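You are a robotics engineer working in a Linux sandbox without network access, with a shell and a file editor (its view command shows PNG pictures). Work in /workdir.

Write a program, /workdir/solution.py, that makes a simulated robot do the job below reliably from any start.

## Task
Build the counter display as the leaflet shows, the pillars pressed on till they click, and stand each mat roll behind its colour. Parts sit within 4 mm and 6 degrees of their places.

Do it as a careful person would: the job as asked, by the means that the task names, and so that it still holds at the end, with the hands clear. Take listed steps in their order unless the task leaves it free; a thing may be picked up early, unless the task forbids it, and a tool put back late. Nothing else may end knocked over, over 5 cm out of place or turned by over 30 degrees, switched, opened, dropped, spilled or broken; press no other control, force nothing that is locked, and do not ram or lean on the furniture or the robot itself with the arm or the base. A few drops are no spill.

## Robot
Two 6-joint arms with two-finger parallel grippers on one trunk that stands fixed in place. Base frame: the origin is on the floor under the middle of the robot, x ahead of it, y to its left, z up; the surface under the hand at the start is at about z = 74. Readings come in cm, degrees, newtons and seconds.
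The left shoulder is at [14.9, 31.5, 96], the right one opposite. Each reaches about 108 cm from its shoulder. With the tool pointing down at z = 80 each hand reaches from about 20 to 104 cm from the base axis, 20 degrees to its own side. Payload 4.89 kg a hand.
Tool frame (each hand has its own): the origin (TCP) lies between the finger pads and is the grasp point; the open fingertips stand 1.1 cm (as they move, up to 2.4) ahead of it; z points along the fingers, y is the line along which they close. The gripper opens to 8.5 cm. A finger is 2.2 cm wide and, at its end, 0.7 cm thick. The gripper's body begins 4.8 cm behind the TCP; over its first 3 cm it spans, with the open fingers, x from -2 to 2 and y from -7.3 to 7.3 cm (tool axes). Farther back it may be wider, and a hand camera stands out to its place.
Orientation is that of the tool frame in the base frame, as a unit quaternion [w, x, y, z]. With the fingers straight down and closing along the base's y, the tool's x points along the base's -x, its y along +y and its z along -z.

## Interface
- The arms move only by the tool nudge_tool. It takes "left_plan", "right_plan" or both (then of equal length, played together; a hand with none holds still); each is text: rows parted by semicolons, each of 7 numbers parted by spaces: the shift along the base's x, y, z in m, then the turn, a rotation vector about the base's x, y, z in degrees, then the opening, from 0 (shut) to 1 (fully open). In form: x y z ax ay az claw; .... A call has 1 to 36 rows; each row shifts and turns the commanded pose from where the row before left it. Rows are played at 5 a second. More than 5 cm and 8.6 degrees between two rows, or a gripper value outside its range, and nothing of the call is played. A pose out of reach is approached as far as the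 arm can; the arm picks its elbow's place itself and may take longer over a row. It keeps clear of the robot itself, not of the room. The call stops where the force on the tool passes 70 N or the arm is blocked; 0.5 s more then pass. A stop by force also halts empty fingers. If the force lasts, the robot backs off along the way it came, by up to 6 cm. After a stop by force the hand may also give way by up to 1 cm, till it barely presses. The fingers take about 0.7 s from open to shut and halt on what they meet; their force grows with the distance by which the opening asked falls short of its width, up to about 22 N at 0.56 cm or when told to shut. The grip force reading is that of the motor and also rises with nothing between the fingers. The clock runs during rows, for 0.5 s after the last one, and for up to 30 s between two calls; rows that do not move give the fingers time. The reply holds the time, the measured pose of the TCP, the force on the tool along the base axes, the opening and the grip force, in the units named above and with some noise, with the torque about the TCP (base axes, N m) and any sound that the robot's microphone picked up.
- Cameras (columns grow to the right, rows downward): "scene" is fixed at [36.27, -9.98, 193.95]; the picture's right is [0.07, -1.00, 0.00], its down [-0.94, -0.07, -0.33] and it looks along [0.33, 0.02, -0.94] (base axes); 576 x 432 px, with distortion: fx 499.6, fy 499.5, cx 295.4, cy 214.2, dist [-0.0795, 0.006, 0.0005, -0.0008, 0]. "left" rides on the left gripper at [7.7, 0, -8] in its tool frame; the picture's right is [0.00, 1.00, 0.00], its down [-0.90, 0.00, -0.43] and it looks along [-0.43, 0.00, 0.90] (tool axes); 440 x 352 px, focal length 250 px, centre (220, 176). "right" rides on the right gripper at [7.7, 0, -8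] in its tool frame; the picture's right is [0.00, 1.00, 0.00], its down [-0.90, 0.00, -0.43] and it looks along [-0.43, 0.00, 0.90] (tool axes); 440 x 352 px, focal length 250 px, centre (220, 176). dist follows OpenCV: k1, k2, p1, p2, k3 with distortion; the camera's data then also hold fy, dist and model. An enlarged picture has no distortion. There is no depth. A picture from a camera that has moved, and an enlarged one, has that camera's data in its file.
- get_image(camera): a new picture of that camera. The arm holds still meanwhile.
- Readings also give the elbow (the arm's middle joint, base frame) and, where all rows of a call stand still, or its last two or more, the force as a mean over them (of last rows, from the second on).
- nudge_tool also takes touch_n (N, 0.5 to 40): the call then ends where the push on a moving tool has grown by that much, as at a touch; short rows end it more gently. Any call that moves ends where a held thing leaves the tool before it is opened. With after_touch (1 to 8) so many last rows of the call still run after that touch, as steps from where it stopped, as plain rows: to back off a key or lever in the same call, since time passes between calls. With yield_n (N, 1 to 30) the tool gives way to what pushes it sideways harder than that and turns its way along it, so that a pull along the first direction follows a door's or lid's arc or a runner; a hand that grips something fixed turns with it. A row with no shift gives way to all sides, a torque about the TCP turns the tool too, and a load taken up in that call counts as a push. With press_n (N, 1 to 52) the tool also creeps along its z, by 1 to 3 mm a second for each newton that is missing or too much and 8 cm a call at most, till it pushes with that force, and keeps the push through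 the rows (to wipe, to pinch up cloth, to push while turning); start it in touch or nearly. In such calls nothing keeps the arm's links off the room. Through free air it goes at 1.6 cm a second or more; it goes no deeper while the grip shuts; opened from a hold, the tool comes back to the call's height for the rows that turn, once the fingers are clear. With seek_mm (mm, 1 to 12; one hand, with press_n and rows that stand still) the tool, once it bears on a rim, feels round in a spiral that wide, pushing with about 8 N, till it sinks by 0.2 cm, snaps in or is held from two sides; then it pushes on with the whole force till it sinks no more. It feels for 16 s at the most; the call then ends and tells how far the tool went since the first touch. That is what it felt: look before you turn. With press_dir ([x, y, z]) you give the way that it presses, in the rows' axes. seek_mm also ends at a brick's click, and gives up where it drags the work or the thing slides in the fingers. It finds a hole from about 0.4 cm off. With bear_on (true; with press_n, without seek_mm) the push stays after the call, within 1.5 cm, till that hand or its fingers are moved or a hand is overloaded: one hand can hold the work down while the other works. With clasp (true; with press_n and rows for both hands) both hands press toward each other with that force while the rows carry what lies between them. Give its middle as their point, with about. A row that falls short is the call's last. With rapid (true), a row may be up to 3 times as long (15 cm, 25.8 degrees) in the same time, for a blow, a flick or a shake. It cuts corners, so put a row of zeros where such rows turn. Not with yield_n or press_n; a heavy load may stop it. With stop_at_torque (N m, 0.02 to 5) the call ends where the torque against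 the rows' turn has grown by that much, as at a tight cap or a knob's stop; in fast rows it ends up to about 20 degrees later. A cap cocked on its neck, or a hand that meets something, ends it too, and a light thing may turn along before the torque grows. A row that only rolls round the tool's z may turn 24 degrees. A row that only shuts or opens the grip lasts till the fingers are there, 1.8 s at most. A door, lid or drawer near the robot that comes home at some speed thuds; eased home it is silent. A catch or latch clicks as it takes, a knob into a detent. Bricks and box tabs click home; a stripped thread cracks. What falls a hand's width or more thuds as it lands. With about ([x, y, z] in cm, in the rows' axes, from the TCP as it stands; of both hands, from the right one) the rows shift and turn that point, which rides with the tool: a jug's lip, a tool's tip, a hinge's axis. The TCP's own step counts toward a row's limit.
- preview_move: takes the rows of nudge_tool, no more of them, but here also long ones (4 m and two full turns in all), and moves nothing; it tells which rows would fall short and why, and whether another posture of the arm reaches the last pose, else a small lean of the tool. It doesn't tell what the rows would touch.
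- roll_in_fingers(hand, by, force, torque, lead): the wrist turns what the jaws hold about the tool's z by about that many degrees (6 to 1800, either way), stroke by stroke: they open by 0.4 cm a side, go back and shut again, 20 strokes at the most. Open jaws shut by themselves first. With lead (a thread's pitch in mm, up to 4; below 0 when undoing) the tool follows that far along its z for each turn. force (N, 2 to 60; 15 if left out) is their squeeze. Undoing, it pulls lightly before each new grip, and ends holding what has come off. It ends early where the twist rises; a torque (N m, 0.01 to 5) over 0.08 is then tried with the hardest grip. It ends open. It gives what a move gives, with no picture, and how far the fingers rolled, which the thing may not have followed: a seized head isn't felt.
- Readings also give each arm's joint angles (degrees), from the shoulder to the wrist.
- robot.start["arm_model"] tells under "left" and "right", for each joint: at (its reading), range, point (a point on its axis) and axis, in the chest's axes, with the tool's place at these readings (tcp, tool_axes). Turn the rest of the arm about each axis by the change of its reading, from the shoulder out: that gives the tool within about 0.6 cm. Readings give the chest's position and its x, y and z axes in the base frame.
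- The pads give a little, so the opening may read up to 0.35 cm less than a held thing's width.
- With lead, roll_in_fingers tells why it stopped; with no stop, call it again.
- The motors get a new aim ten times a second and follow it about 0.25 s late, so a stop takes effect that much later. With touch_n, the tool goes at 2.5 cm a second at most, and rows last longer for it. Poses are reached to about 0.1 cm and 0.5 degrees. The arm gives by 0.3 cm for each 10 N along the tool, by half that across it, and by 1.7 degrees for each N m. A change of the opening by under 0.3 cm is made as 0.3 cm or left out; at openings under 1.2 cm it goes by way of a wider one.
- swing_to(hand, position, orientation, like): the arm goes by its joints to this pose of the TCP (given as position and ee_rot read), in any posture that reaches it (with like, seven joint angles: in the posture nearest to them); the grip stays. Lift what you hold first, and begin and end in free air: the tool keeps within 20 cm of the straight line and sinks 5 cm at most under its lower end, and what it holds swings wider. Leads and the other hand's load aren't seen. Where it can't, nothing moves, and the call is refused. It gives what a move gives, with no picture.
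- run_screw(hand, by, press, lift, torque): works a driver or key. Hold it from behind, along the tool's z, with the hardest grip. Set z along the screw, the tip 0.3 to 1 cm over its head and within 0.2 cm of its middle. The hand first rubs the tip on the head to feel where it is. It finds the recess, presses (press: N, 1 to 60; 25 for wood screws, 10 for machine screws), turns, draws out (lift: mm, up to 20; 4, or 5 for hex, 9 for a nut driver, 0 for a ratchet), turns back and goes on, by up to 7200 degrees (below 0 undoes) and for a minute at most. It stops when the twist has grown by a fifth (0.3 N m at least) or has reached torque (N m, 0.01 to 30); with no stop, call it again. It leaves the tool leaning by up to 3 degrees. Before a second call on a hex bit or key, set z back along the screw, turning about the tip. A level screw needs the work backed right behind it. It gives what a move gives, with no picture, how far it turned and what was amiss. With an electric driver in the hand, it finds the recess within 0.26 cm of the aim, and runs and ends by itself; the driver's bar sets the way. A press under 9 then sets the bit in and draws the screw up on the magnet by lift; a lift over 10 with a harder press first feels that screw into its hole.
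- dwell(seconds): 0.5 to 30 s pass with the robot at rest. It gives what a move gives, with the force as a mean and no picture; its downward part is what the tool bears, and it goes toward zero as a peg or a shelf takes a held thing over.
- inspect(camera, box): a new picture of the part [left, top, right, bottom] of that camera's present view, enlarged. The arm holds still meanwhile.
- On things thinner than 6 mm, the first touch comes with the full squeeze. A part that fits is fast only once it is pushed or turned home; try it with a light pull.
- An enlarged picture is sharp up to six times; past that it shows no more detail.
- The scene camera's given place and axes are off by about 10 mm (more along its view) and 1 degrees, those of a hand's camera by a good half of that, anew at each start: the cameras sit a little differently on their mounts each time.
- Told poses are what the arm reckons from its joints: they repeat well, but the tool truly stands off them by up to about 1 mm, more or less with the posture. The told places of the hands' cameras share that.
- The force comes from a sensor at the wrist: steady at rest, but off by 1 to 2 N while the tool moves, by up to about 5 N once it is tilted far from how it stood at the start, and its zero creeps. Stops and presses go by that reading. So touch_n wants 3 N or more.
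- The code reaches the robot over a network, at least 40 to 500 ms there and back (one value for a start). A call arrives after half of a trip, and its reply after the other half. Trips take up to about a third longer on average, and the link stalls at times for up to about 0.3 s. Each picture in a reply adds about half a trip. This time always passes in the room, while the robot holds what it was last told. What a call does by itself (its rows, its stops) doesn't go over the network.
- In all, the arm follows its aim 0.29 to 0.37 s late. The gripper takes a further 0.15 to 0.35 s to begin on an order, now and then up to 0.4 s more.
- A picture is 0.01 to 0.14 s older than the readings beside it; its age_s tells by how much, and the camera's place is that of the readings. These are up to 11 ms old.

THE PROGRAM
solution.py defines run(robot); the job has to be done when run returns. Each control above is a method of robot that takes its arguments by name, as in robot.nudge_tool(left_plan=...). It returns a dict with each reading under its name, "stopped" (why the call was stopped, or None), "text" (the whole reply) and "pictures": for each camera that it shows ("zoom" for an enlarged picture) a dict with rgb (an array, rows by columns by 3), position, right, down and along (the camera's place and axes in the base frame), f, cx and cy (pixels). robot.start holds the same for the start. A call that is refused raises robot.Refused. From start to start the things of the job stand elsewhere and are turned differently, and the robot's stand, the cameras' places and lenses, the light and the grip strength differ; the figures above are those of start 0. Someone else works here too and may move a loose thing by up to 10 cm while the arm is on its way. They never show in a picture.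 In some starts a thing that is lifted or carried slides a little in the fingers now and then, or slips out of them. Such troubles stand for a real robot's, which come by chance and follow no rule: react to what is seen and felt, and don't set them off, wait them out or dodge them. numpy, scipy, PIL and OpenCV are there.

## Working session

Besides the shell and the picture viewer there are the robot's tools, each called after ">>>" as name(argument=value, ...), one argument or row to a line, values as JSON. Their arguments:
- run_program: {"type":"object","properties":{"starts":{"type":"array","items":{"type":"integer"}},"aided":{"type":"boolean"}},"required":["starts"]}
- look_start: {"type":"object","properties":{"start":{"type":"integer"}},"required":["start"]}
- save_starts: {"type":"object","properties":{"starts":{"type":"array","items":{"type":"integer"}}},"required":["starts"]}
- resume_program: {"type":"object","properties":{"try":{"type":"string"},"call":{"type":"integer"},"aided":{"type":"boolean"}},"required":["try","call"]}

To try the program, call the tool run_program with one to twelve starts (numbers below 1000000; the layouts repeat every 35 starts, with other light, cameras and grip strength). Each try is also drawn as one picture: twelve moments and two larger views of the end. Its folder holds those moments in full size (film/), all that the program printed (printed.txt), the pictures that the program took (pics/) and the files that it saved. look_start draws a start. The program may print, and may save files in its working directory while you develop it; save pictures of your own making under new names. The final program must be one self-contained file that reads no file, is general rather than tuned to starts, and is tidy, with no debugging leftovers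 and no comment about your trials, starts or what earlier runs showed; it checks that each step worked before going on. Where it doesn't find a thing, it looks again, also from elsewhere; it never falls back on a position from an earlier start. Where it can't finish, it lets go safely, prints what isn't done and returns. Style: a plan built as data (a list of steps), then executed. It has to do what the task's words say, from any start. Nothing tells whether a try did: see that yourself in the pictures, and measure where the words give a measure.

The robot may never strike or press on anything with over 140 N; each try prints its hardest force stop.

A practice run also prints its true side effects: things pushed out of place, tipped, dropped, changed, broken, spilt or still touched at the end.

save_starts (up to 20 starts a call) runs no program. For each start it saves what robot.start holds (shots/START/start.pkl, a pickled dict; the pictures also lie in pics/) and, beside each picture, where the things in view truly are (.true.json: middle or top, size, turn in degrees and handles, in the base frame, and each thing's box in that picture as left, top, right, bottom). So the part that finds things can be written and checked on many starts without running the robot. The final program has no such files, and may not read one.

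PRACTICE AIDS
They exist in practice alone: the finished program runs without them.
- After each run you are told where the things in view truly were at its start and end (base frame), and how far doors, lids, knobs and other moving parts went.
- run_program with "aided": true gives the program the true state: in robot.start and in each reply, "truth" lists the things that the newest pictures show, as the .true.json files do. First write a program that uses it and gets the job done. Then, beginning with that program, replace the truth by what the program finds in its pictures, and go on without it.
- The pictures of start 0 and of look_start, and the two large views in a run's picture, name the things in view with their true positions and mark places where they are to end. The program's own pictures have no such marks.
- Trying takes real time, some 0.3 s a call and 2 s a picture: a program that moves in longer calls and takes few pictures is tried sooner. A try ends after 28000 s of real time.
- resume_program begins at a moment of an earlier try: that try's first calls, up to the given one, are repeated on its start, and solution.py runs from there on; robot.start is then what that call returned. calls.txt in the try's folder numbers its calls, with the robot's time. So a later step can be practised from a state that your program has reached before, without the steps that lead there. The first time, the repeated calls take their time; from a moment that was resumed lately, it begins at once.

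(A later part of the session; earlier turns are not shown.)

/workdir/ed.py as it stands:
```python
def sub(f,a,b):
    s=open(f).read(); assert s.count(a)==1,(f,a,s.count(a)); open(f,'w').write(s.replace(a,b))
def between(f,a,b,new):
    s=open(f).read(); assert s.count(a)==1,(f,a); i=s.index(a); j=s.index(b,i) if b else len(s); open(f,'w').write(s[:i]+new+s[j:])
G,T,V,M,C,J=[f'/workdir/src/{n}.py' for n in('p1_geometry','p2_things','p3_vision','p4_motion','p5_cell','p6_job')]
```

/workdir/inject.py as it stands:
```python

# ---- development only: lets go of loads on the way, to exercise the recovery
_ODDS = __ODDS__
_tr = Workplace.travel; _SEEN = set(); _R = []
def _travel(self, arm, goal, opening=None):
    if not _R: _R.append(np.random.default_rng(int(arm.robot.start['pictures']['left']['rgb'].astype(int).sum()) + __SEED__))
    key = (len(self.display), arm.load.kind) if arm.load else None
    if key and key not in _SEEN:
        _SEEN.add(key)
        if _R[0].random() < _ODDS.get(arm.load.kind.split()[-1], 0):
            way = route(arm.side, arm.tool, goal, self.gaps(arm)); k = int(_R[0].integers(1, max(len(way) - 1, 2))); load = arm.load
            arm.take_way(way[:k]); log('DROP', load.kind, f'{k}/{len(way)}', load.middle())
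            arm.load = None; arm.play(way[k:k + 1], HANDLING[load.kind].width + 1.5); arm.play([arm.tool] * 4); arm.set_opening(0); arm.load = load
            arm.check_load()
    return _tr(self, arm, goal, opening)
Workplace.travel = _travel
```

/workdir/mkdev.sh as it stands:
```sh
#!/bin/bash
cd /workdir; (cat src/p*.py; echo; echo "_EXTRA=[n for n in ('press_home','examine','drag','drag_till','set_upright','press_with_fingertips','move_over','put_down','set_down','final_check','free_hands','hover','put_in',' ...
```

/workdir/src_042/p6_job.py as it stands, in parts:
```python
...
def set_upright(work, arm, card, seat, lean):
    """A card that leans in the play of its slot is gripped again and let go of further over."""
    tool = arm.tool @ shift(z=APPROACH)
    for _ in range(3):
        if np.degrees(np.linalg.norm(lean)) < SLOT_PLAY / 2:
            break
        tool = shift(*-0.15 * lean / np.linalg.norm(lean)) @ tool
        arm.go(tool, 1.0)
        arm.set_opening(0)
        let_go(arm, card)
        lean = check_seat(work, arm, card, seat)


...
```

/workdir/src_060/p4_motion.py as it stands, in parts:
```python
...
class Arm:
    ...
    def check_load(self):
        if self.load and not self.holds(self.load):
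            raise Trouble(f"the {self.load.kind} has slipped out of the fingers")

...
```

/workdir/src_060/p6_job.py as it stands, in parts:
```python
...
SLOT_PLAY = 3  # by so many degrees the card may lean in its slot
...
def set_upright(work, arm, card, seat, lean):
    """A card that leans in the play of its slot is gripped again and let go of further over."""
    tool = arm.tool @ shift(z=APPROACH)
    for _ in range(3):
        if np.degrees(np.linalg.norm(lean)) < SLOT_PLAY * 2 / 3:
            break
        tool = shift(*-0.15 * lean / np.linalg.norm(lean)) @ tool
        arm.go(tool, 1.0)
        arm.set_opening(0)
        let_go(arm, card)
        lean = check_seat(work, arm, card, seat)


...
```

```bash
cd /workdir && python3 - <<'EOF'
from ed import *
sub(J,"< SLOT_PLAY * 2 / 3:","< SLOT_PLAY / 2:")
EOF
for f in $(grep -l "slipped out" runs/0*_start*/printed.txt); do d=$(dirname $f); inj=$(grep -c "INJECT\|inject" $d/log.txt 2>/dev/null); echo "${d#runs/} inj=$inj | $(grep -o 'the [a-z ]* has slipped' $f | sed 's/the //;s/ has slipped//' | tr '\n' ',') | $(tail -n 2 $f | tr '\n' ' ' | cut -c1-110)"; done; cat mkinj.sh
```

```text
013_start6 inj=0 | pillar, | gave up on the deck on the pillars Not done: the deck on the pillars, the back red roll, the back pink roll, t
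025_start7 inj=0 | card, | the header card in its slot: the card has slipped out of the fingers The display is built. 
025_start8 inj=0 | card, | gave up on the header card in its slot Not done: the header card in its slot 
027_start11 inj=0 | deck, | gave up on the back purple roll Not done: the back purple roll, the front pink roll, the back pink roll, the f
031_start20 inj=0 | deck, | the deck on the pillars: the deck has slipped out of the fingers The display is built. 
031_start22 inj=0 | card, | the header card in its slot: the card has slipped out of the fingers The display is built. 
035_start43 inj=0 | pillar,pillar, | gave up on pillar 4 on its stud Not done: pillar 4 on its stud, the deck on the pillars, the front purple roll
035_start44 inj=0 | pillar,pillar,deck,pink roll, | gave up on the back pink roll Not done: the back pink roll, the front red roll, the back red roll, the header 
035_start45 inj=0 | red roll, | gave up on the back red roll Not done: the back red roll, the header card in its slot 
035_start47 inj=0 | pillar,pillar, | gave up on pillar 3 on its stud Not done: pillar 3 on its stud, pillar 4 on its stud, the deck on the pillars,
035_start48 inj=0 | pillar,deck,red roll,red roll, | gave up on the front red roll Not done: the front red roll, the back pink roll, the front pink roll, the back 
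035_start49 inj=0 | pillar,pillar,deck, | gave up on the deck on the pillars Not done: the deck on the pillars, the front purple roll, the back purple r
035_start51 inj=0 | pillar,pillar, | gave up on pillar 4 on its stud Not done: pillar 4 on its stud, the deck on the pillars, the front purple roll
035_start52 inj=0 | pillar, | gave up on pillar 3 on its stud Not done: pillar 3 on its stud, pillar 4 on its stud, the deck on the pillars,
036_start43 inj=0 | pillar,pillar,pillar, | gave up on pillar 4 on its stud Not done: pillar 4 on its stud, the deck on the pillars, the front purple roll
036_start44 inj=0 | pillar,pillar,deck,pink roll,red roll, | the front red roll: the red roll has slipped out of the fingers The display is built. 
036_start45 inj=0 | red roll, | the front red roll: the red roll has slipped out of the fingers The display is built. 
036_start47 inj=0 | pillar,pillar, | pillar 3 on its stud: the pillar has slipped out of the fingers The display is built. 
036_start48 inj=0 | pillar, | the back purple roll: the arm was stopped on its way The display is built. 
036_start49 inj=0 | pillar,pillar,deck, | gave up on the deck on the pillars Not done: the deck on the pillars, the front purple roll, the back purple r
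036_start51 inj=0 | pillar,pillar, | gave up on pillar 4 on its stud Not done: pillar 4 on its stud, the deck on the pillars, the front purple roll
036_start52 inj=0 | pillar,pillar, | gave up on pillar 4 on its stud Not done: pillar 4 on its stud, the deck on the pillars, the back purple roll,
037_start43 inj=0 | pillar,pillar,pillar, | gave up on pillar 4 on its stud Not done: pillar 4 on its stud, the deck on the pillars, the front purple roll
037_start49 inj=0 | pillar,pillar,deck,purple roll,pink roll,red roll,card, | gave up on the header card in its slot Not done: the header card in its slot 
037_start51 inj=0 | pillar,pillar, | pillar 3 on its stud: the pillar has slipped out of the fingers The display is built. 
037_start52 inj=0 | pillar,deck,purple roll,red roll, | the header card in its slot: the arm was stopped on its way The display is built. 
037_start53 inj=0 | pillar,deck,purple roll,card, | gave up on the header card in its slot Not done: the header card in its slot 
037_start56 inj=0 | pillar,pillar,pillar,deck, | the deck on the pillars: the deck has slipped out of the fingers The display is built. 
037_start57 inj=0 | pillar,red roll, | the back red roll: the red roll has slipped out of the fingers The display is built. 
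038_start77 inj=0 | pillar,card, | the header card in its slot: the card has slipped out of the fingers The display is built. 
039_start78 inj=0 | pink roll, | the front pink roll: the pink roll has slipped out of the fingers The display is built. 
040_start110 inj=0 | pillar, | pillar 3 on its stud: the pillar has slipped out of the fingers The display is built. 
040_start81 inj=0 | pillar,deck, | the deck on the pillars: the deck has slipped out of the fingers The display is built. 
040_start94 inj=0 | pillar, | the deck on the pillars: the deck does not go in The display is built. 
043_start148 inj=0 | deck, | the deck on the pillars: the deck has slipped out of the fingers The display is built. 
043_start151 inj=0 | pillar,pillar, | the header card in its slot: the card is not where it was The display is built. 
044_start154 inj=0 | pillar, | pillar 1 on its stud: the pillar has slipped out of the fingers The display is built. 
045_start27 inj= | pillar, | pillar 2 on its stud: the pillar has slipped out of the fingers The display is built. 
045_start29 inj= | red roll, | gave up on the header card in its slot Not done: the header card in its slot 
050_start29 inj=0 | deck, | the deck on the pillars: the deck has slipped out of the fingers The display is built. 
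050_start64 inj=0 | pillar,pillar,deck, | the deck on the pillars: the deck has slipped out of the fingers The display is built. 
051_start96 inj=0 | purple roll, | gave up on the front purple roll Not done: the front purple roll, the header card in its slot 
056_start170 inj=0 | pink roll, | the back pink roll: the pink roll has slipped out of the fingers The display is built. 
056_start173 inj=0 | deck, | the deck on the pillars: the deck has slipped out of the fingers The display is built. 
057_start183 inj=0 | deck,red roll, | gave up on the back red roll Not done: the back red roll, the header card in its slot 
060_start191 inj=0 | deck, | the deck on the pillars: the deck has slipped out of the fingers The display is built. 
#!/bin/bash
cd /workdir; ./mkdev.sh; sed "s/__ODDS__/$1/; s/__SEED__/${2:-0}/" inject.py >> solution.py; python3 -m py_compile solution.py
```

```bash
cd /workdir && ./mkdev.sh && echo ok
```

```text
ok
```

>>> run_program(
  starts=[195,196,197,198,199,200,201,202,203,204,205,206],
  aided=true,
)

```text
start 195: the program ran to its end; ended at 609 s after 273 calls; force stops 0; side effects: none; picture: runs/061_start195/film.png
truly, at the start (base frame, cm): display base middle [81.2, 11.0, 75.5], turned -107.0 degrees; mat roll middle [79.9, 40.3, 82.1], turned 75.0 degrees; mat roll middle [75.8, 33.2, 82.1], turned 125.0 degrees; header card middle [92.5, 39.7, 83.1], turned -89.0 degrees; mat roll middle [72.8, 44.4, 82.1], turned -75.0 degrees; mat roll middle [81.4, 34.7, 82.1], turned 175.0 degrees; hole deck middle [86.6, -21.0, 75.3], turned -79.0 degrees; mat roll middle [78.4, 45.9, 82.1], turned -25.0 degrees; mat roll middle [74.3, 38.8, 82.1], turned 25.0 degrees; pillar middle [66.2, 3.7, 75.0], turned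 -83.0 degrees; pillar middle [67.2, -9.7, 77.5], turned -53.0 degrees; pillar middle [66.5, -15.7, 75.0], turned 117.0 degrees; pillar middle [63.6, -25.4, 75.0], turned -10.0 degrees
truly, at the end (base frame, cm): display base middle [81.2, 11.0, 75.5], turned -107.0 degrees; mat roll middle [78.9, 17.8, 82.7], turned -2.0 degrees; mat roll middle [84.5, 16.1, 82.7], turned 3.0 degrees; header card middle [86.5, 9.3, 90.1], turned -107.0 degrees; mat roll middle [82.7, 10.5, 82.7], turned -108.0 degrees; mat roll middle [77.2, 12.3, 82.7], turned 52.0 degrees; hole deck middle [81.1, 11.0, 83.3], turned -107.0 degrees; mat roll middle [80.8, 5.1, 82.7], turned 77.0 degrees; mat roll middle [75.3, 6.9, 82.7], turned -8.0 degrees; pillar middle [72.6, 2.7, 79.6], turned 163.0 degrees; pillar middle [83.5, -0.6, 79.6], turned -167.0 degrees; pillar middle [78.8, 22.6, 79.6], turned -153.0 degrees
The display is built.

start 196: the program ran to its end; ended at 720 s after 327 calls; force stops 0; side effects: none; picture: runs/061_start196/film.png
truly, at the start (base frame, cm): display base middle [79.0, -6.3, 75.5], turned -169.0 degrees; mat roll middle [71.0, 16.6, 82.1], turned 69.0 degrees; mat roll middle [66.1, 10.0, 82.1], turned 119.0 degrees; header card middle [86.2, 25.2, 83.1], turned -106.0 degrees; mat roll middle [64.4, 21.4, 82.1], turned -81.0 degrees; mat roll middle [71.8, 10.8, 82.1], turned 169.0 degrees; hole deck middle [82.3, -31.5, 75.3], turned -85.0 degrees; mat roll middle [70.1, 22.3, 82.1], turned -31.0 degrees; mat roll middle [65.2, 15.7, 82.1], turned 19.0 degrees; pillar middle [64.0, -22.9, 77.5], turned -92.0 degrees; pillar middle [68.9, -22.3, 77.5], turned -76.0 degrees; pillar middle [69.7, -36.9, 75.0], turned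 82.0 degrees; pillar middle [64.0, -31.4, 75.0], turned 143.0 degrees; roll holder middle [68.1, 16.1, 75.6], turned -81.0 degrees; card holder middle [86.2, 25.2, 75.7], turned -106.0 degrees
truly, at the end (base frame, cm): display base middle [78.9, -6.3, 75.5], turned -170.0 degrees; mat roll middle [83.8, -1.3, 82.7], turned 154.0 degrees; mat roll middle [84.8, -7.0, 82.7], turned 69.0 degrees; header card middle [79.9, -12.0, 90.1], turned -170.0 degrees; mat roll middle [78.2, -2.3, 82.7], turned -85.0 degrees; mat roll middle [79.2, -8.0, 82.7], turned 164.0 degrees; hole deck middle [78.9, -6.4, 83.3], turned -170.0 degrees; mat roll middle [73.4, -9.0, 82.7], turned -51.0 degrees; mat roll middle [72.4, -3.3, 82.7], turned -1.0 degrees; pillar middle [88.1, 1.1, 79.6], turned -66.0 degrees; pillar middle [90.1, -10.1, 79.6], turned -66.0 degrees; pillar middle [67.6, -2.6, 79.6], turned 161.0 degrees; pillar middle [69.7, -13.8, 79.6], turned 15.0 degrees
pillar 3 on its stud: the pillar is not where it was
The display is built.

start 197: the program ran to its end; ended at 653 s after 271 calls; force stops 0; side effects: none; picture: runs/061_start197/film.png
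truly, at the start (base frame, cm): display base middle [80.7, 3.2, 75.5], turned 79.0 degrees; mat roll middle [70.6, 29.3, 82.1], turned 64.0 degrees; mat roll middle [65.2, 23.2, 82.1], turned 114.0 degrees; header card middle [98.0, 34.7, 83.1], turned -63.0 degrees; mat roll middle [64.4, 34.7, 82.1], turned -86.0 degrees; mat roll middle [71.0, 23.5, 82.1], turned 164.0 degrees; hole deck middle [82.4, -28.2, 75.3], turned -96.0 degrees; mat roll middle [70.2, 35.1, 82.1], turned -36.0 degrees; mat roll middle [64.8, 28.9, 82.1], turned 14.0 degrees; pillar middle [65.7, -4.2, 75.0], turned 155.0 degrees; pillar middle [63.4, -12.9, 77.5], turned -118.0 degrees; pillar middle [68.1, -16.7, 77.5], turned -104.0 degrees; pillar middle [69.9, -22.3, 77.5], turned -114.0 degrees; roll holder middle [67.7, 29.1, 75.6], turned -86.0 degrees
truly, at the end (base frame, cm): display base middle [80.2, 3.8, 75.5], turned 77.0 degrees; mat roll middle [77.4, -1.5, 82.7], turned -9.0 degrees; mat roll middle [82.9, -2.8, 82.7], turned 85.0 degrees; header card middle [74.7, 5.1, 90.1], turned -103.0 degrees; mat roll middle [78.7, 4.2, 82.7], turned -144.0 degrees; mat roll middle [84.3, 2.9, 82.7], turned -180.0 degrees; hole deck middle [80.3, 3.8, 83.3], turned 77.0 degrees; mat roll middle [80.1, 9.7, 82.7], turned -94.0 degrees; mat roll middle [85.6, 8.5, 82.7], turned -83.0 degrees; pillar middle [72.3, -5.1, 79.6], turned 127.0 degrees; pillar middle [77.0, 15.2, 79.6], turned -85.0 degrees; pillar middle [83.4, -7.6, 79.6], turned -112.0 degrees
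pillar 4 on its stud: the pillar is not where it was
The display is built.

start 198: the program ran to its end; ended at 678 s after 263 calls; force stops 0; side effects: none; picture: runs/061_start198/film.png
truly, at the start (base frame, cm): display base middle [88.8, -1.1, 75.5], turned -11.0 degrees; mat roll middle [77.9, 22.3, 82.1], turned 74.0 degrees; mat roll middle [73.7, 15.2, 82.1], turned 124.0 degrees; header card middle [95.2, 33.7, 83.1], turned -96.0 degrees; mat roll middle [70.9, 26.5, 82.1], turned -76.0 degrees; mat roll middle [79.3, 16.6, 82.1], turned 174.0 degrees; hole deck middle [91.7, -28.2, 75.3], turned -66.0 degrees; mat roll middle [76.5, 27.9, 82.1], turned -26.0 degrees; mat roll middle [72.3, 20.9, 82.1], turned 24.0 degrees; pillar middle [68.0, -17.8, 77.5], turned -79.0 degrees; pillar middle [76.0, -17.9, 77.5], turned -90.0 degrees; pillar middle [68.2, -26.3, 77.5], turned -60.0 degrees; pillar middle [73.9, -35.9, 75.0], turned -171.0 degrees; roll holder middle [75.1, 21.6, 75.6], turned -76.0 degrees
truly, at the end (base frame, cm): display base middle [88.8, -1.1, 75.5], turned -11.0 degrees; mat roll middle [83.4, 1.7, 82.7], turned 17.0 degrees; mat roll middle [82.3, -3.9, 82.7], turned 113.0 degrees; header card middle [89.9, 4.5, 90.1], turned 169.0 degrees; mat roll middle [88.0, -5.1, 82.7], turned -101.0 degrees; mat roll middle [89.2, 0.5, 82.7], turned 162.0 degrees; hole deck middle [88.8, -1.1, 83.3], turned -11.0 degrees; mat roll middle [94.8, -0.5, 82.7], turned 53.0 degrees; mat roll middle [93.8, -6.3, 82.7], turned -17.0 degrees; pillar middle [79.7, 6.5, 79.6], turned -59.0 degrees; pillar middle [100.1, 2.6, 79.6], turned -86.0 degrees; pillar middle [97.9, -8.6, 79.6], turned -41.0 degrees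; pillar middle [77.5, -4.7, 79.6], turned -55.0 degrees
The display is built.

start 199: the program ran to its end; ended at 633 s after 182 calls; force stops 0; side effects: none; picture: runs/061_start199/film.png
truly, at the start (base frame, cm): display base middle [80.2, 0.3, 75.5], turned -104.0 degrees; mat roll middle [83.0, 28.3, 82.1], turned 60.0 degrees; mat roll middle [77.1, 22.5, 82.1], turned 110.0 degrees; header card middle [96.4, 27.1, 83.1], turned -104.0 degrees; mat roll middle [77.2, 34.1, 82.1], turned -90.0 degrees; mat roll middle [82.9, 22.5, 82.1], turned 160.0 degrees; hole deck middle [87.3, -36.5, 75.3], turned 82.0 degrees; mat roll middle [83.0, 34.1, 82.1], turned -40.0 degrees; mat roll middle [77.2, 28.3, 82.1], turned 10.0 degrees; pillar middle [75.2, -16.6, 75.0], turned 12.0 degrees; pillar middle [75.0, -28.2, 77.5], turned -108.0 degrees; pillar middle [66.8, -13.7, 77.5], turned -109.0 degrees; pillar middle [63.6, -33.3, 75.0], turned 24.0 degrees; roll holder middle [80.1, 28.3, 75.6], turned -90.0 degrees
truly, at the end (base frame, cm): display base middle [75.0, 13.9, 75.5], turned -107.0 degrees; mat roll middle [83.6, 33.8, 82.1], turned 42.0 degrees; mat roll middle [76.3, 30.0, 82.1], turned 94.0 degrees; header card middle [96.4, 27.1, 83.1], turned -104.0 degrees; mat roll middle [79.7, 41.2, 82.1], turned -106.0 degrees; mat roll middle [81.9, 28.2, 82.1], turned 142.0 degrees; hole deck middle [87.3, -36.5, 75.3], turned 82.0 degrees; mat roll middle [85.3, 39.3, 82.1], turned -58.0 degrees; mat roll middle [78.0, 35.5, 82.1], turned -6.0 degrees; pillar middle [75.2, -16.6, 75.0], turned 12.0 degrees; pillar middle [73.1, 20.1, 76.8], turned -172.0 degrees; pillar middle [83.5, 22.2, 79.6], turned -96.0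 degrees; pillar middle [63.6, -33.3, 75.0], turned 24.0 degrees
pillar 2 on its stud: the pillar has slipped out of the fingers
pillar 2 on its stud: no grip serves for the pillar
pillar 2 on its stud: no grip serves for the pillar
pillar 2 on its stud: no grip serves for the pillar
pillar 2 on its stud: the pillar is not where it was
gave up on pillar 2 on its stud
Not done: pillar 2 on its stud, pillar 3 on its stud, pillar 4 on its stud, the deck on the pillars, the back purple roll, the back pink roll, the back red roll, the front purple roll, the front pink roll, the front red roll, the header card in its slot

start 200: the program ran to its end; ended at 619 s after 250 calls; force stops 0; side effects: none; picture: runs/061_start200/film.png
truly, at the start (base frame, cm): display base middle [88.5, 5.5, 75.5], turned -143.0 degrees; mat roll middle [83.0, 31.7, 82.1], turned 33.0 degrees; mat roll middle [75.2, 29.2, 82.1], turned 83.0 degrees; header card middle [101.8, 35.9, 83.1], turned -121.0 degrees; mat roll middle [80.4, 39.5, 82.1], turned -117.0 degrees; mat roll middle [80.3, 26.6, 82.1], turned 133.0 degrees; hole deck middle [94.1, -27.4, 75.3], turned 172.0 degrees; mat roll middle [85.6, 36.9, 82.1], turned -67.0 degrees; mat roll middle [77.8, 34.4, 82.1], turned -17.0 degrees; pillar middle [80.1, -10.9, 77.5], turned -120.0 degrees; pillar middle [77.8, -17.2, 77.5], turned -113.0 degrees; pillar middle [73.2, -16.4, 77.5], turned -69.0 degrees; pillar middle [76.2, -27.6, 75.0], turned 9.0 degrees
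truly, at the end (base frame, cm): display base middle [88.5, 5.5, 75.5], turned -143.0 degrees; mat roll middle [90.6, 12.4, 82.7], turned -80.0 degrees; mat roll middle [94.2, 7.8, 82.7], turned 59.0 degrees; header card middle [91.9, 1.0, 90.1], turned -144.0 degrees; mat roll middle [85.9, 9.0, 82.7], turned -141.0 degrees; mat roll middle [89.3, 4.3, 82.7], turned 110.0 degrees; hole deck middle [88.5, 5.6, 83.3], turned -144.0 degrees; mat roll middle [81.4, 5.5, 82.7], turned -76.0 degrees; mat roll middle [84.7, 0.9, 82.7], turned -41.0 degrees; pillar middle [83.6, -5.2, 79.6], turned -114.0 degrees; pillar middle [93.5, 16.3, 79.6], turned -92.0 degrees; pillar middle [100.3, 7.2, 79.6], turned -47.0 degrees; pillar middle [76.8, 3.9, 79.6], turned -160.0 degrees
The display is built.

start 201: the program ran to its end; ended at 643 s after 268 calls; force stops 0; side effects: none; picture: runs/061_start201/film.png
truly, at the start (base frame, cm): display base middle [83.1, -2.8, 75.5], turned 173.0 degrees; mat roll middle [74.2, 26.3, 82.1], turned 65.0 degrees; mat roll middle [68.9, 20.1, 82.1], turned 115.0 degrees; header card middle [86.1, 30.7, 83.1], turned -101.0 degrees; mat roll middle [68.0, 31.6, 82.1], turned -85.0 degrees; mat roll middle [74.7, 20.5, 82.1], turned 165.0 degrees; hole deck middle [86.4, -44.0, 75.3], turned 170.0 degrees; mat roll middle [73.8, 32.1, 82.1], turned -35.0 degrees; mat roll middle [68.5, 25.8, 82.1], turned 15.0 degrees; pillar middle [75.6, -20.0, 75.0], turned 88.0 degrees; pillar middle [67.2, -21.9, 75.0], turned 166.0 degrees; pillar middle [74.4, -29.4, 75.0], turned 56.0 degrees; pillar middle [62.5, -38.3, 75.0], turned -62.0 degrees
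truly, at the end (base frame, cm): display base middle [83.1, -2.8, 75.5], turned 172.0 degrees; mat roll middle [89.4, 0.5, 82.7], turned 131.0 degrees; mat roll middle [88.6, -5.1, 82.7], turned 91.0 degrees; header card middle [82.4, -8.5, 90.1], turned 172.0 degrees; mat roll middle [83.6, 1.4, 82.7], turned -93.0 degrees; mat roll middle [82.9, -4.3, 82.7], turned 142.0 degrees; hole deck middle [83.1, -2.8, 83.3], turned 172.0 degrees; mat roll middle [77.9, 2.1, 82.7], turned -88.0 degrees; mat roll middle [77.1, -3.7, 82.7], turned -7.0 degrees; pillar middle [92.6, -9.8, 79.6], turned -172.0 degrees; pillar middle [72.0, -7.1, 79.6], turned 156.0 degrees; pillar middle [73.5, 4.2, 79.6], turned -159.0 degrees
The display is built.

start 202: the program ran to its end; ended at 912 s after 230 calls; force stops 0; side effects: cd pillar1 on the floor; picture: runs/061_start202/film.png
truly, at the start (base frame, cm): display base middle [81.8, -0.3, 75.5], turned 178.0 degrees; mat roll middle [74.7, 22.0, 82.1], turned 48.0 degrees; mat roll middle [67.9, 17.5, 82.1], turned 98.0 degrees; header card middle [89.3, 32.3, 83.1], turned -78.0 degrees; mat roll middle [70.2, 28.9, 82.1], turned -102.0 degrees; mat roll middle [73.6, 16.3, 82.1], turned 148.0 degrees; hole deck middle [83.6, -39.2, 75.3], turned 91.0 degrees; mat roll middle [75.9, 27.7, 82.1], turned -52.0 degrees; mat roll middle [69.0, 23.2, 82.1], turned -2.0 degrees; pillar middle [71.3, -20.3, 77.5], turned -122.0 degrees; pillar middle [61.2, -9.0, 77.5], turned -77.0 degrees; pillar middle [78.8, -14.4, 77.5], turned -78.0 degrees; pillar middle [68.4, -27.2, 77.5], turned -79.0 degrees
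truly, at the end (base frame, cm): display base middle [81.8, -0.3, 75.5], turned 178.0 degrees; mat roll middle [74.7, 22.0, 82.1], turned 48.0 degrees; mat roll middle [67.9, 17.5, 82.1], turned 98.0 degrees; header card middle [89.3, 32.3, 83.1], turned -78.0 degrees; mat roll middle [70.2, 28.9, 82.1], turned -102.0 degrees; mat roll middle [73.6, 16.3, 82.1], turned 148.0 degrees; hole deck middle [83.6, -39.2, 75.3], turned 91.0 degrees; mat roll middle [75.9, 27.7, 82.1], turned -52.0 degrees; mat roll middle [69.0, 23.2, 82.1], turned -2.0 degrees; pillar middle [71.6, 5.7, 79.6], turned -94.0 degrees; pillar middle [92.4, 5.0, 79.6], turned -65.0 degrees; pillar middle [92.0, -6.4, 79.6], turned -65.0 degrees
pillar 3 on its stud: the pillar has slipped out of the fingers
pillar 4 on its stud: no pillar is to be seen
pillar 4 on its stud: no pillar is to be seen
pillar 4 on its stud: no pillar is to be seen
pillar 4 on its stud: no pillar is to be seen
pillar 4 on its stud: no pillar is to be seen
gave up on pillar 4 on its stud
Not done: pillar 4 on its stud, the deck on the pillars, the back red roll, the front red roll, the back pink roll, the front pink roll, the back purple roll, the front purple roll, the header card in its slot

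start 203: the program ran to its end; ended at 673 s after 279 calls; force stops 0; side effects: none; picture: runs/061_start203/film.png
truly, at the start (base frame, cm): display base middle [83.6, 3.1, 75.5], turned -1.0 degrees; mat roll middle [83.6, 30.7, 82.1], turned 78.0 degrees; mat roll middle [79.8, 23.4, 82.1], turned 128.0 degrees; header card middle [95.2, 35.4, 83.1], turned -92.0 degrees; mat roll middle [76.3, 34.4, 82.1], turned -72.0 degrees; mat roll middle [85.4, 25.1, 82.1], turned 178.0 degrees; hole deck middle [89.1, -28.7, 75.3], turned -87.0 degrees; mat roll middle [81.8, 36.2, 82.1], turned -22.0 degrees; mat roll middle [78.1, 28.9, 82.1], turned 28.0 degrees; pillar middle [80.7, -11.8, 75.0], turned 150.0 degrees; pillar middle [69.7, -16.0, 75.0], turned 3.0 degrees; pillar middle [74.7, -24.1, 77.5], turned -89.0 degrees; pillar middle [73.9, -35.4, 75.0], turned -24.0 degrees
truly, at the end (base frame, cm): display base middle [83.6, 3.1, 75.5], turned -1.0 degrees; mat roll middle [77.7, -1.0, 82.7], turned 63.0 degrees; mat roll middle [77.8, 4.8, 82.7], turned 82.0 degrees; header card middle [83.7, 8.9, 90.1], turned 179.0 degrees; mat roll middle [83.5, -1.0, 82.7], turned -87.0 degrees; mat roll middle [83.7, 4.7, 82.7], turned 72.0 degrees; hole deck middle [83.6, 3.2, 83.3], turned -1.0 degrees; mat roll middle [89.2, -1.0, 82.7], turned 82.0 degrees; mat roll middle [89.5, 4.7, 82.7], turned 12.0 degrees; pillar middle [73.1, -2.5, 79.6], turned -166.0 degrees; pillar middle [73.2, 8.9, 79.6], turned -32.0 degrees; pillar middle [94.0, 8.7, 79.6], turned -74.0 degrees; pillar middle [93.9, -2.7, 79.6], turned -167.0 degrees
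pillar 3 on its stud: the pillar is not where it was
The display is built.

start 204: the program ran to its end; ended at 749 s after 315 calls; force stops 0; side effects: none; picture: runs/061_start204/film.png
truly, at the start (base frame, cm): display base middle [87.7, 11.2, 75.5], turned 1.0 degrees; mat roll middle [86.7, 33.7, 82.1], turned 47.0 degrees; mat roll middle [79.8, 29.3, 82.1], turned 97.0 degrees; header card middle [109.2, 33.9, 83.1], turned -105.0 degrees; mat roll middle [82.4, 40.6, 82.1], turned -103.0 degrees; mat roll middle [85.4, 28.0, 82.1], turned 147.0 degrees; hole deck middle [94.9, -24.7, 75.3], turned 175.0 degrees; mat roll middle [88.1, 39.3, 82.1], turned -53.0 degrees; mat roll middle [81.1, 35.0, 82.1], turned -3.0 degrees; pillar middle [79.6, -6.8, 75.0], turned 172.0 degrees; pillar middle [76.1, -14.1, 75.0], turned 154.0 degrees; pillar middle [78.7, -21.0, 77.5], turned -128.0 degrees; pillar middle [77.2, -27.7, 77.5], turned -114.0 degrees
truly, at the end (base frame, cm): display base middle [87.6, 11.2, 75.5], turned 1.0 degrees; mat roll middle [81.7, 12.8, 82.7], turned 3.0 degrees; mat roll middle [81.9, 6.9, 82.7], turned 83.0 degrees; header card middle [87.5, 16.9, 90.1], turned -179.0 degrees; mat roll middle [87.8, 7.0, 82.7], turned -132.0 degrees; mat roll middle [87.7, 12.8, 82.7], turned 74.0 degrees; hole deck middle [87.7, 11.2, 83.3], turned 1.0 degrees; mat roll middle [93.6, 7.0, 82.7], turned -22.0 degrees; mat roll middle [93.4, 12.9, 82.7], turned 13.0 degrees; pillar middle [77.4, 5.3, 79.6], turned -149.0 degrees; pillar middle [77.1, 16.7, 79.6], turned -150.0 degrees; pillar middle [97.9, 17.2, 79.6], turned -111.0 degrees; pillar middle [98.2, 5.8, 79.6], turned -98.0 degrees
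The display is built.

start 205: the program ran to its end; ended at 618 s after 274 calls; force stops 0; side effects: none; picture: runs/061_start205/film.png
truly, at the start (base frame, cm): display base middle [83.6, 4.6, 75.5], turned -90.0 degrees; mat roll middle [79.3, 33.0, 82.1], turned 27.0 degrees; mat roll middle [71.3, 31.3, 82.1], turned 77.0 degrees; header card middle [104.5, 31.7, 83.1], turned -87.0 degrees; mat roll middle [77.5, 41.0, 82.1], turned -123.0 degrees; mat roll middle [76.2, 28.1, 82.1], turned 127.0 degrees; hole deck middle [89.8, -25.5, 75.3], turned 15.0 degrees; mat roll middle [82.4, 37.9, 82.1], turned -73.0 degrees; mat roll middle [74.4, 36.1, 82.1], turned -23.0 degrees; pillar middle [70.3, -7.1, 75.0], turned -85.0 degrees; pillar middle [73.0, -14.6, 77.5], turned -120.0 degrees; pillar middle [68.5, -16.4, 77.5], turned -77.0 degrees; pillar middle [69.4, -31.4, 77.5], turned -59.0 degrees
truly, at the end (base frame, cm): display base middle [83.6, 4.6, 75.5], turned -90.0 degrees; mat roll middle [79.4, 10.4, 82.7], turned -19.0 degrees; mat roll middle [85.1, 10.3, 82.7], turned 32.0 degrees; header card middle [89.2, 4.4, 90.1], turned -90.0 degrees; mat roll middle [85.1, 4.6, 82.7], turned 177.0 degrees; mat roll middle [79.4, 4.6, 82.7], turned 67.0 degrees; hole deck middle [83.5, 4.5, 83.3], turned -90.0 degrees; mat roll middle [79.3, -1.2, 82.7], turned -133.0 degrees; mat roll middle [85.0, -1.2, 82.7], turned -53.0 degrees; pillar middle [77.8, -5.8, 79.6], turned -166.0 degrees; pillar middle [89.2, -5.9, 79.6], turned -120.0 degrees; pillar middle [89.4, 14.9, 79.6], turned -78.0 degrees; pillar middle [78.0, 15.0, 79.6], turned -29.0 degrees
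The display is built.

start 206: the program ran to its end; ended at 591 s after 258 calls; force stops 0; side effects: none; picture: runs/061_start206/film.png
truly, at the start (base frame, cm): display base middle [81.0, 11.3, 75.5], turned 102.0 degrees; mat roll middle [72.2, 37.2, 82.1], turned 51.0 degrees; mat roll middle [65.5, 32.4, 82.1], turned 101.0 degrees; header card middle [84.8, 43.2, 83.1], turned -102.0 degrees; mat roll middle [67.3, 43.9, 82.1], turned -99.0 degrees; mat roll middle [71.3, 31.5, 82.1], turned 151.0 degrees; hole deck middle [84.4, -19.7, 75.3], turned 73.0 degrees; mat roll middle [73.1, 43.0, 82.1], turned -49.0 degrees; mat roll middle [66.4, 38.1, 82.1], turned 1.0 degrees; pillar middle [64.3, -4.0, 75.0], turned -146.0 degrees; pillar middle [63.9, -10.7, 77.5], turned -94.0 degrees; pillar middle [61.5, -14.6, 77.5], turned -70.0 degrees; pillar middle [66.7, -18.0, 75.0], turned -73.0 degrees; roll holder middle [69.3, 37.7, 75.6], turned -99.0 degrees; card holder middle [84.8, 43.2, 75.7], turned -102.0 degrees
truly, at the end (base frame, cm): display base middle [81.0, 11.3, 75.5], turned 102.0 degrees; mat roll middle [80.8, 5.3, 82.7], turned -88.0 degrees; mat roll middle [86.4, 6.5, 82.7], turned 52.0 degrees; header card middle [75.5, 10.2, 90.1], turned 101.0 degrees; mat roll middle [79.4, 11.0, 82.7], turned 168.0 degrees; mat roll middle [85.3, 12.1, 82.7], turned 72.0 degrees; hole deck middle [81.1, 11.3, 83.3], turned 101.0 degrees; mat roll middle [84.0, 17.9, 82.7], turned -98.0 degrees; mat roll middle [78.3, 16.7, 82.7], turned -48.0 degrees; pillar middle [77.5, 0.0, 79.6], turned 161.0 degrees; pillar middle [84.6, 22.7, 79.6], turned -7.0 degrees; pillar middle [88.7, 2.3, 79.6], turned -59.0 degrees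; pillar middle [73.4, 20.4, 79.6], turned -138.0 degrees
The display is built.
```

```bash
cd /workdir; ls runs | tail -15; cat runs/061_start199/log.txt | cut -c1-220 | head -200
```

```text
060_start192
060_start193
060_start194
061_start195
061_start196
061_start197
061_start198
061_start199
061_start200
061_start201
061_start202
061_start203
061_start204
061_start205
061_start206
  74.1 #32   LOCATE True base* 0.99 deck 0.99 leaf 0.83 card 0.84 red  0.76 pink 0.72 purp 0.64 red  0.69 pink 0.73 purp 0.76 roll 0.96 pill 0.94 pill 0.92 pill 0.89 pill 0.90
  74.1 #32  STEP pillar 1 on its stud
 116.1 #34    PICK pillar left grip 4 tilt 15 at [66.80 -13.75 74] cost 0.0
 116.1 #35     settle pillar True pic 14 moved [0 .06 0] sup 0.88 err [0 0 .05] tilt 0.0/0
 120.3 #37     . l 5 None   p [66.63, -13.53, 79.1] F [-0.4, -0.2, -0.3] gap 3.79
 127.8 #42    sight True pic 15 inhand [-.03 .03 .06] [.16 -.06 -.08] sup 0.90 carrier [.08 .04] -0.06 sup 0.94 err [.04 .03 -.06] tilt 0.4/0 | err [-.07 0 0] yaw -0.4
 131.7 #44    . l 9    p [88.06, 8.97, 81.2] F [-0.8, -0.5, 1.1] gap 2.0
 133.5 #45    . l 20  heard snap p [88.09, 8.98, 81.12] F [-0.1, -0.5, 1.1] gap 2.0
 133.5 #45   press_home -> True
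 138.2 #48  STEP pillar 2 on its stud
 148.6 #50    PICK pillar right grip 4 tilt 15 at [74.91 -28.14 74] cost 0.0
 148.6 #51     settle pillar True pic 16 moved [-.05 -.02 0] sup 0.94 err [-.15 .04 .05] tilt 0.0/0
 152.8 #53     . r 5 None   p [74.69, -28.15, 79.16] F [-0.2, -0.3, 0.3] gap 3.77
 160.0 #57      . r None stopped in row 13 (right hand): the held thing left the tool; the commanded pose is now the measured one   p [77.01, 11.68, 85.55] F [0.1, -1.2, -0.2] gap 0.0
 160.0 #57      !! travel Trouble the pillar has slipped out of the fingers
 160.0 #57  free_hands -> 
 200.1 #71   LOCATE True base* 0.97 pill* 0.89 deck 0.99 leaf 0.80 card 0.84 red  0.72 pink 0.74 purp 0.68 red  0.69 pink 0.71 purp 0.71 roll 0.93 pill 0.94 pill 0.92 pill 0.88
 200.1 #71  STEP pillar 2 on its stud
 222.2 #73      settle pillar True pic 23 moved [.09 -.01 0] sup 0.92 err [.01 -.04 -.05] tilt 89.5/90
 225.3 #74      . l 5 None   p [80.49, -1.02, 78.8] F [0.3, 0.3, -0.1] gap 0.0
 228.8 #75      . l 12 None   p [77.55, 5.21, 78.79] F [1.6, -3.6, -0.3] gap 0.0
 231.1 #77     drag -> True
 271.4 #91       settle base False pic 24 moved [0 0 0] sup 0.07 err [1.15 -3.44 0] yaw 1.6 tilt 0.0/0
 271.4 #91      LOCATE True base* 0.98 pill* 0.86 deck 0.99 leaf 0.80 card 0.83 red  0.71 pink 0.72 purp 0.69 red  0.70 pink 0.72 purp 0.74 roll 0.92 pill 0.94 pill 0.93 pill 0.93
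 271.4 #91    drag_till -> True
 284.9 #93     settle pillar True pic 30 moved [0 0 0] sup 0.86 err [-.13 .09 .05] tilt 89.5/95
 284.9 #93    examine -> 
 284.9 #93     !! move_over Trouble no grip serves for the pillar
 284.9 #93  free_hands -> 
 325.0 #107  LOCATE True base* 0.98 pill* 0.85 deck 0.99 leaf 0.79 card 0.84 red  0.72 pink 0.72 purp 0.71 red  0.66 pink 0.70 purp 0.74 roll 0.92 pill 0.94 pill 0.93 pill 0.88
 325.0 #107 STEP pillar 2 on its stud
 325.0 #107   drag_till -> False
 346.5 #109     settle pillar True pic 37 moved [.05 .22 0] sup 0.77 err [-.09 .14 .05] tilt 89.5/95
 349.6 #110     . l 5 None   p [78.13, 4.08, 78.86] F [-0.1, 0.0, 0.3] gap 0.0
 353.1 #111     . l 12 None   p [76.29, 10.57, 78.94] F [0.2, -5.4, 1.2] gap 0.0
 355.5 #113    drag -> True
 395.6 #127      settle base False pic 38 moved [0 0 0] sup 0.05 err [1.56 -5.31 0] yaw 2.2 tilt 0.0/0
 395.6 #127      settle red roll False pic 38 moved [0 0 0] sup 0.00 err [.29 -3.44 0] tilt 0.0/0
 395.6 #127      settle pink roll False pic 38 moved [0 0 0] sup 0.06 err [-.61 2.30 0] tilt 0.0/0
 395.6 #127      settle purple roll False pic 38 moved [0 0 0] sup 0.03 err [.30 2.31 0] tilt 0.0/0
 395.6 #127      settle red roll False pic 38 moved [0 0 0] sup 0.06 err [-.54 -2.49 0] tilt 0.0/0
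 395.6 #127      settle pink roll False pic 38 moved [0 0 0] sup 0.10 err [.36 -2.57 0] tilt 0.0/0
 395.6 #127      settle purple roll False pic 38 moved [0 0 0] sup 0.05 err [-1.42 -2.49 0] tilt 0.0/0
 395.6 #127     LOCATE True base* 0.96 pill* 0.87 deck 0.99 leaf 0.80 card 0.80 roll 0.55 [-.34 -1.73 0] pill 0.94 pill 0.93 pill 0.88 red  0.73 pink 0.77 purp 0.67 red  0.69 pink 0.74 purp 0.66
 395.6 #127   drag_till -> True
 427.9 #129    settle pillar True pic 44 moved [0 0 0] sup 0.84 err [-.11 .04 .05] tilt 89.5/95
 427.9 #129   examine -> 
 427.9 #129    !! move_over Trouble no grip serves for the pillar
 427.9 #129 free_hands -> 
 467.2 #143  LOCATE True base* 0.96 pill* 0.84 deck 0.99 leaf 0.79 card 0.82 roll 0.93 pill 0.95 pill 0.92 pill 0.85 red  0.76 pink 0.77 purp 0.72 red  0.69 pink 0.72 purp 0.67
 467.2 #143 STEP pillar 2 on its stud
 467.2 #143   drag_till -> False
 490.1 #145     settle pillar True pic 51 moved [.12 .02 0] sup 0.94 err [-.02 -.02 .05] tilt 89.5/95
 493.2 #146     . l 5 None   p [76.66, 9.35, 78.77] F [0.6, -0.3, -0.2] gap 0.0
 496.6 #147     . l 12 None   p [75.1, 15.81, 79.05] F [1.3, -4.1, 0.0] gap 0.0
 499.0 #149    drag -> True
 538.2 #163      settle base False pic 52 moved [0 0 0] sup 0.02 err [2.10 -4.95 0] yaw -1.2 tilt 0.0/0
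 538.2 #163      settle roll holder False pic 52 moved [0 0 0] sup 0.13 err [-.37 -3.35 0] tilt 0.0/0
 538.2 #163      settle red roll False pic 52 moved [0 0 0] sup 0.02 err [.38 -3.94 0] tilt 0.0/0
 538.2 #163      settle pink roll False pic 52 moved [0 0 0] sup 0.05 err [.47 2.05 0] tilt 0.0/0
 538.2 #163      settle purple roll False pic 52 moved [0 0 0] sup 0.03 err [.60 2.79 0] tilt 0.0/0
 538.2 #163      settle red roll False pic 52 moved [0 0 0] sup 0.04 err [-.31 -2.95 0] tilt 0.0/0
 538.2 #163      settle pink roll False pic 52 moved [0 0 0] sup 0.05 err [.54 -3.09 0] tilt 0.0/0
 538.2 #163      settle purple roll False pic 52 moved [0 0 0] sup 0.05 err [1.28 1.78 0] tilt 0.0/0
 538.2 #163     LOCATE True base* 0.96 pill* 0.69 deck 0.99 leaf 0.79 card 0.84 pill 0.95 pill 0.93 pill 0.86 red  0.74 pink 0.76 purp 0.70 red  0.75 pink 0.78 purp 0.59 roll 0.90
 538.2 #163   drag_till -> True
 570.8 #165    settle pillar True pic 58 moved [0 0 0] sup 0.91 err [-.14 -.07 .15] tilt 89.5/96
 570.8 #165   examine -> 
 570.8 #165    !! move_over Trouble no grip serves for the pillar
 570.8 #165 free_hands -> 
 611.3 #179  LOCATE True base* 0.96 pill* 0.73 deck 0.99 leaf 0.79 card 0.82 pill 0.94 pill 0.93 pill 0.84 red  0.75 pink 0.77 purp 0.72 red  0.72 pink 0.76 purp 0.61 roll 0.90
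 611.3 #179 STEP pillar 2 on its stud
 626.4 #181     settle pillar False pic 65 moved [0 0 0] sup 0.00 err [-.08 -.09 .15] tilt 89.5/96
 626.4 #181     !! drag Trouble the pillar is not where it was
 626.4 #181 free_hands -> 
 632.7 #182 FINAL card 22.90/0 deck 52.49/0 pill 0.05/0 pill 19.55/90 pill 38.44/90 pill 6.09/96 roll 10.02/0 roll 15.76/0 roll 15.78/0 roll 21.53/0 roll 21.70/0 roll 9.94/0
 632.7 #182 END real 833s cpu 265s pics 66
```

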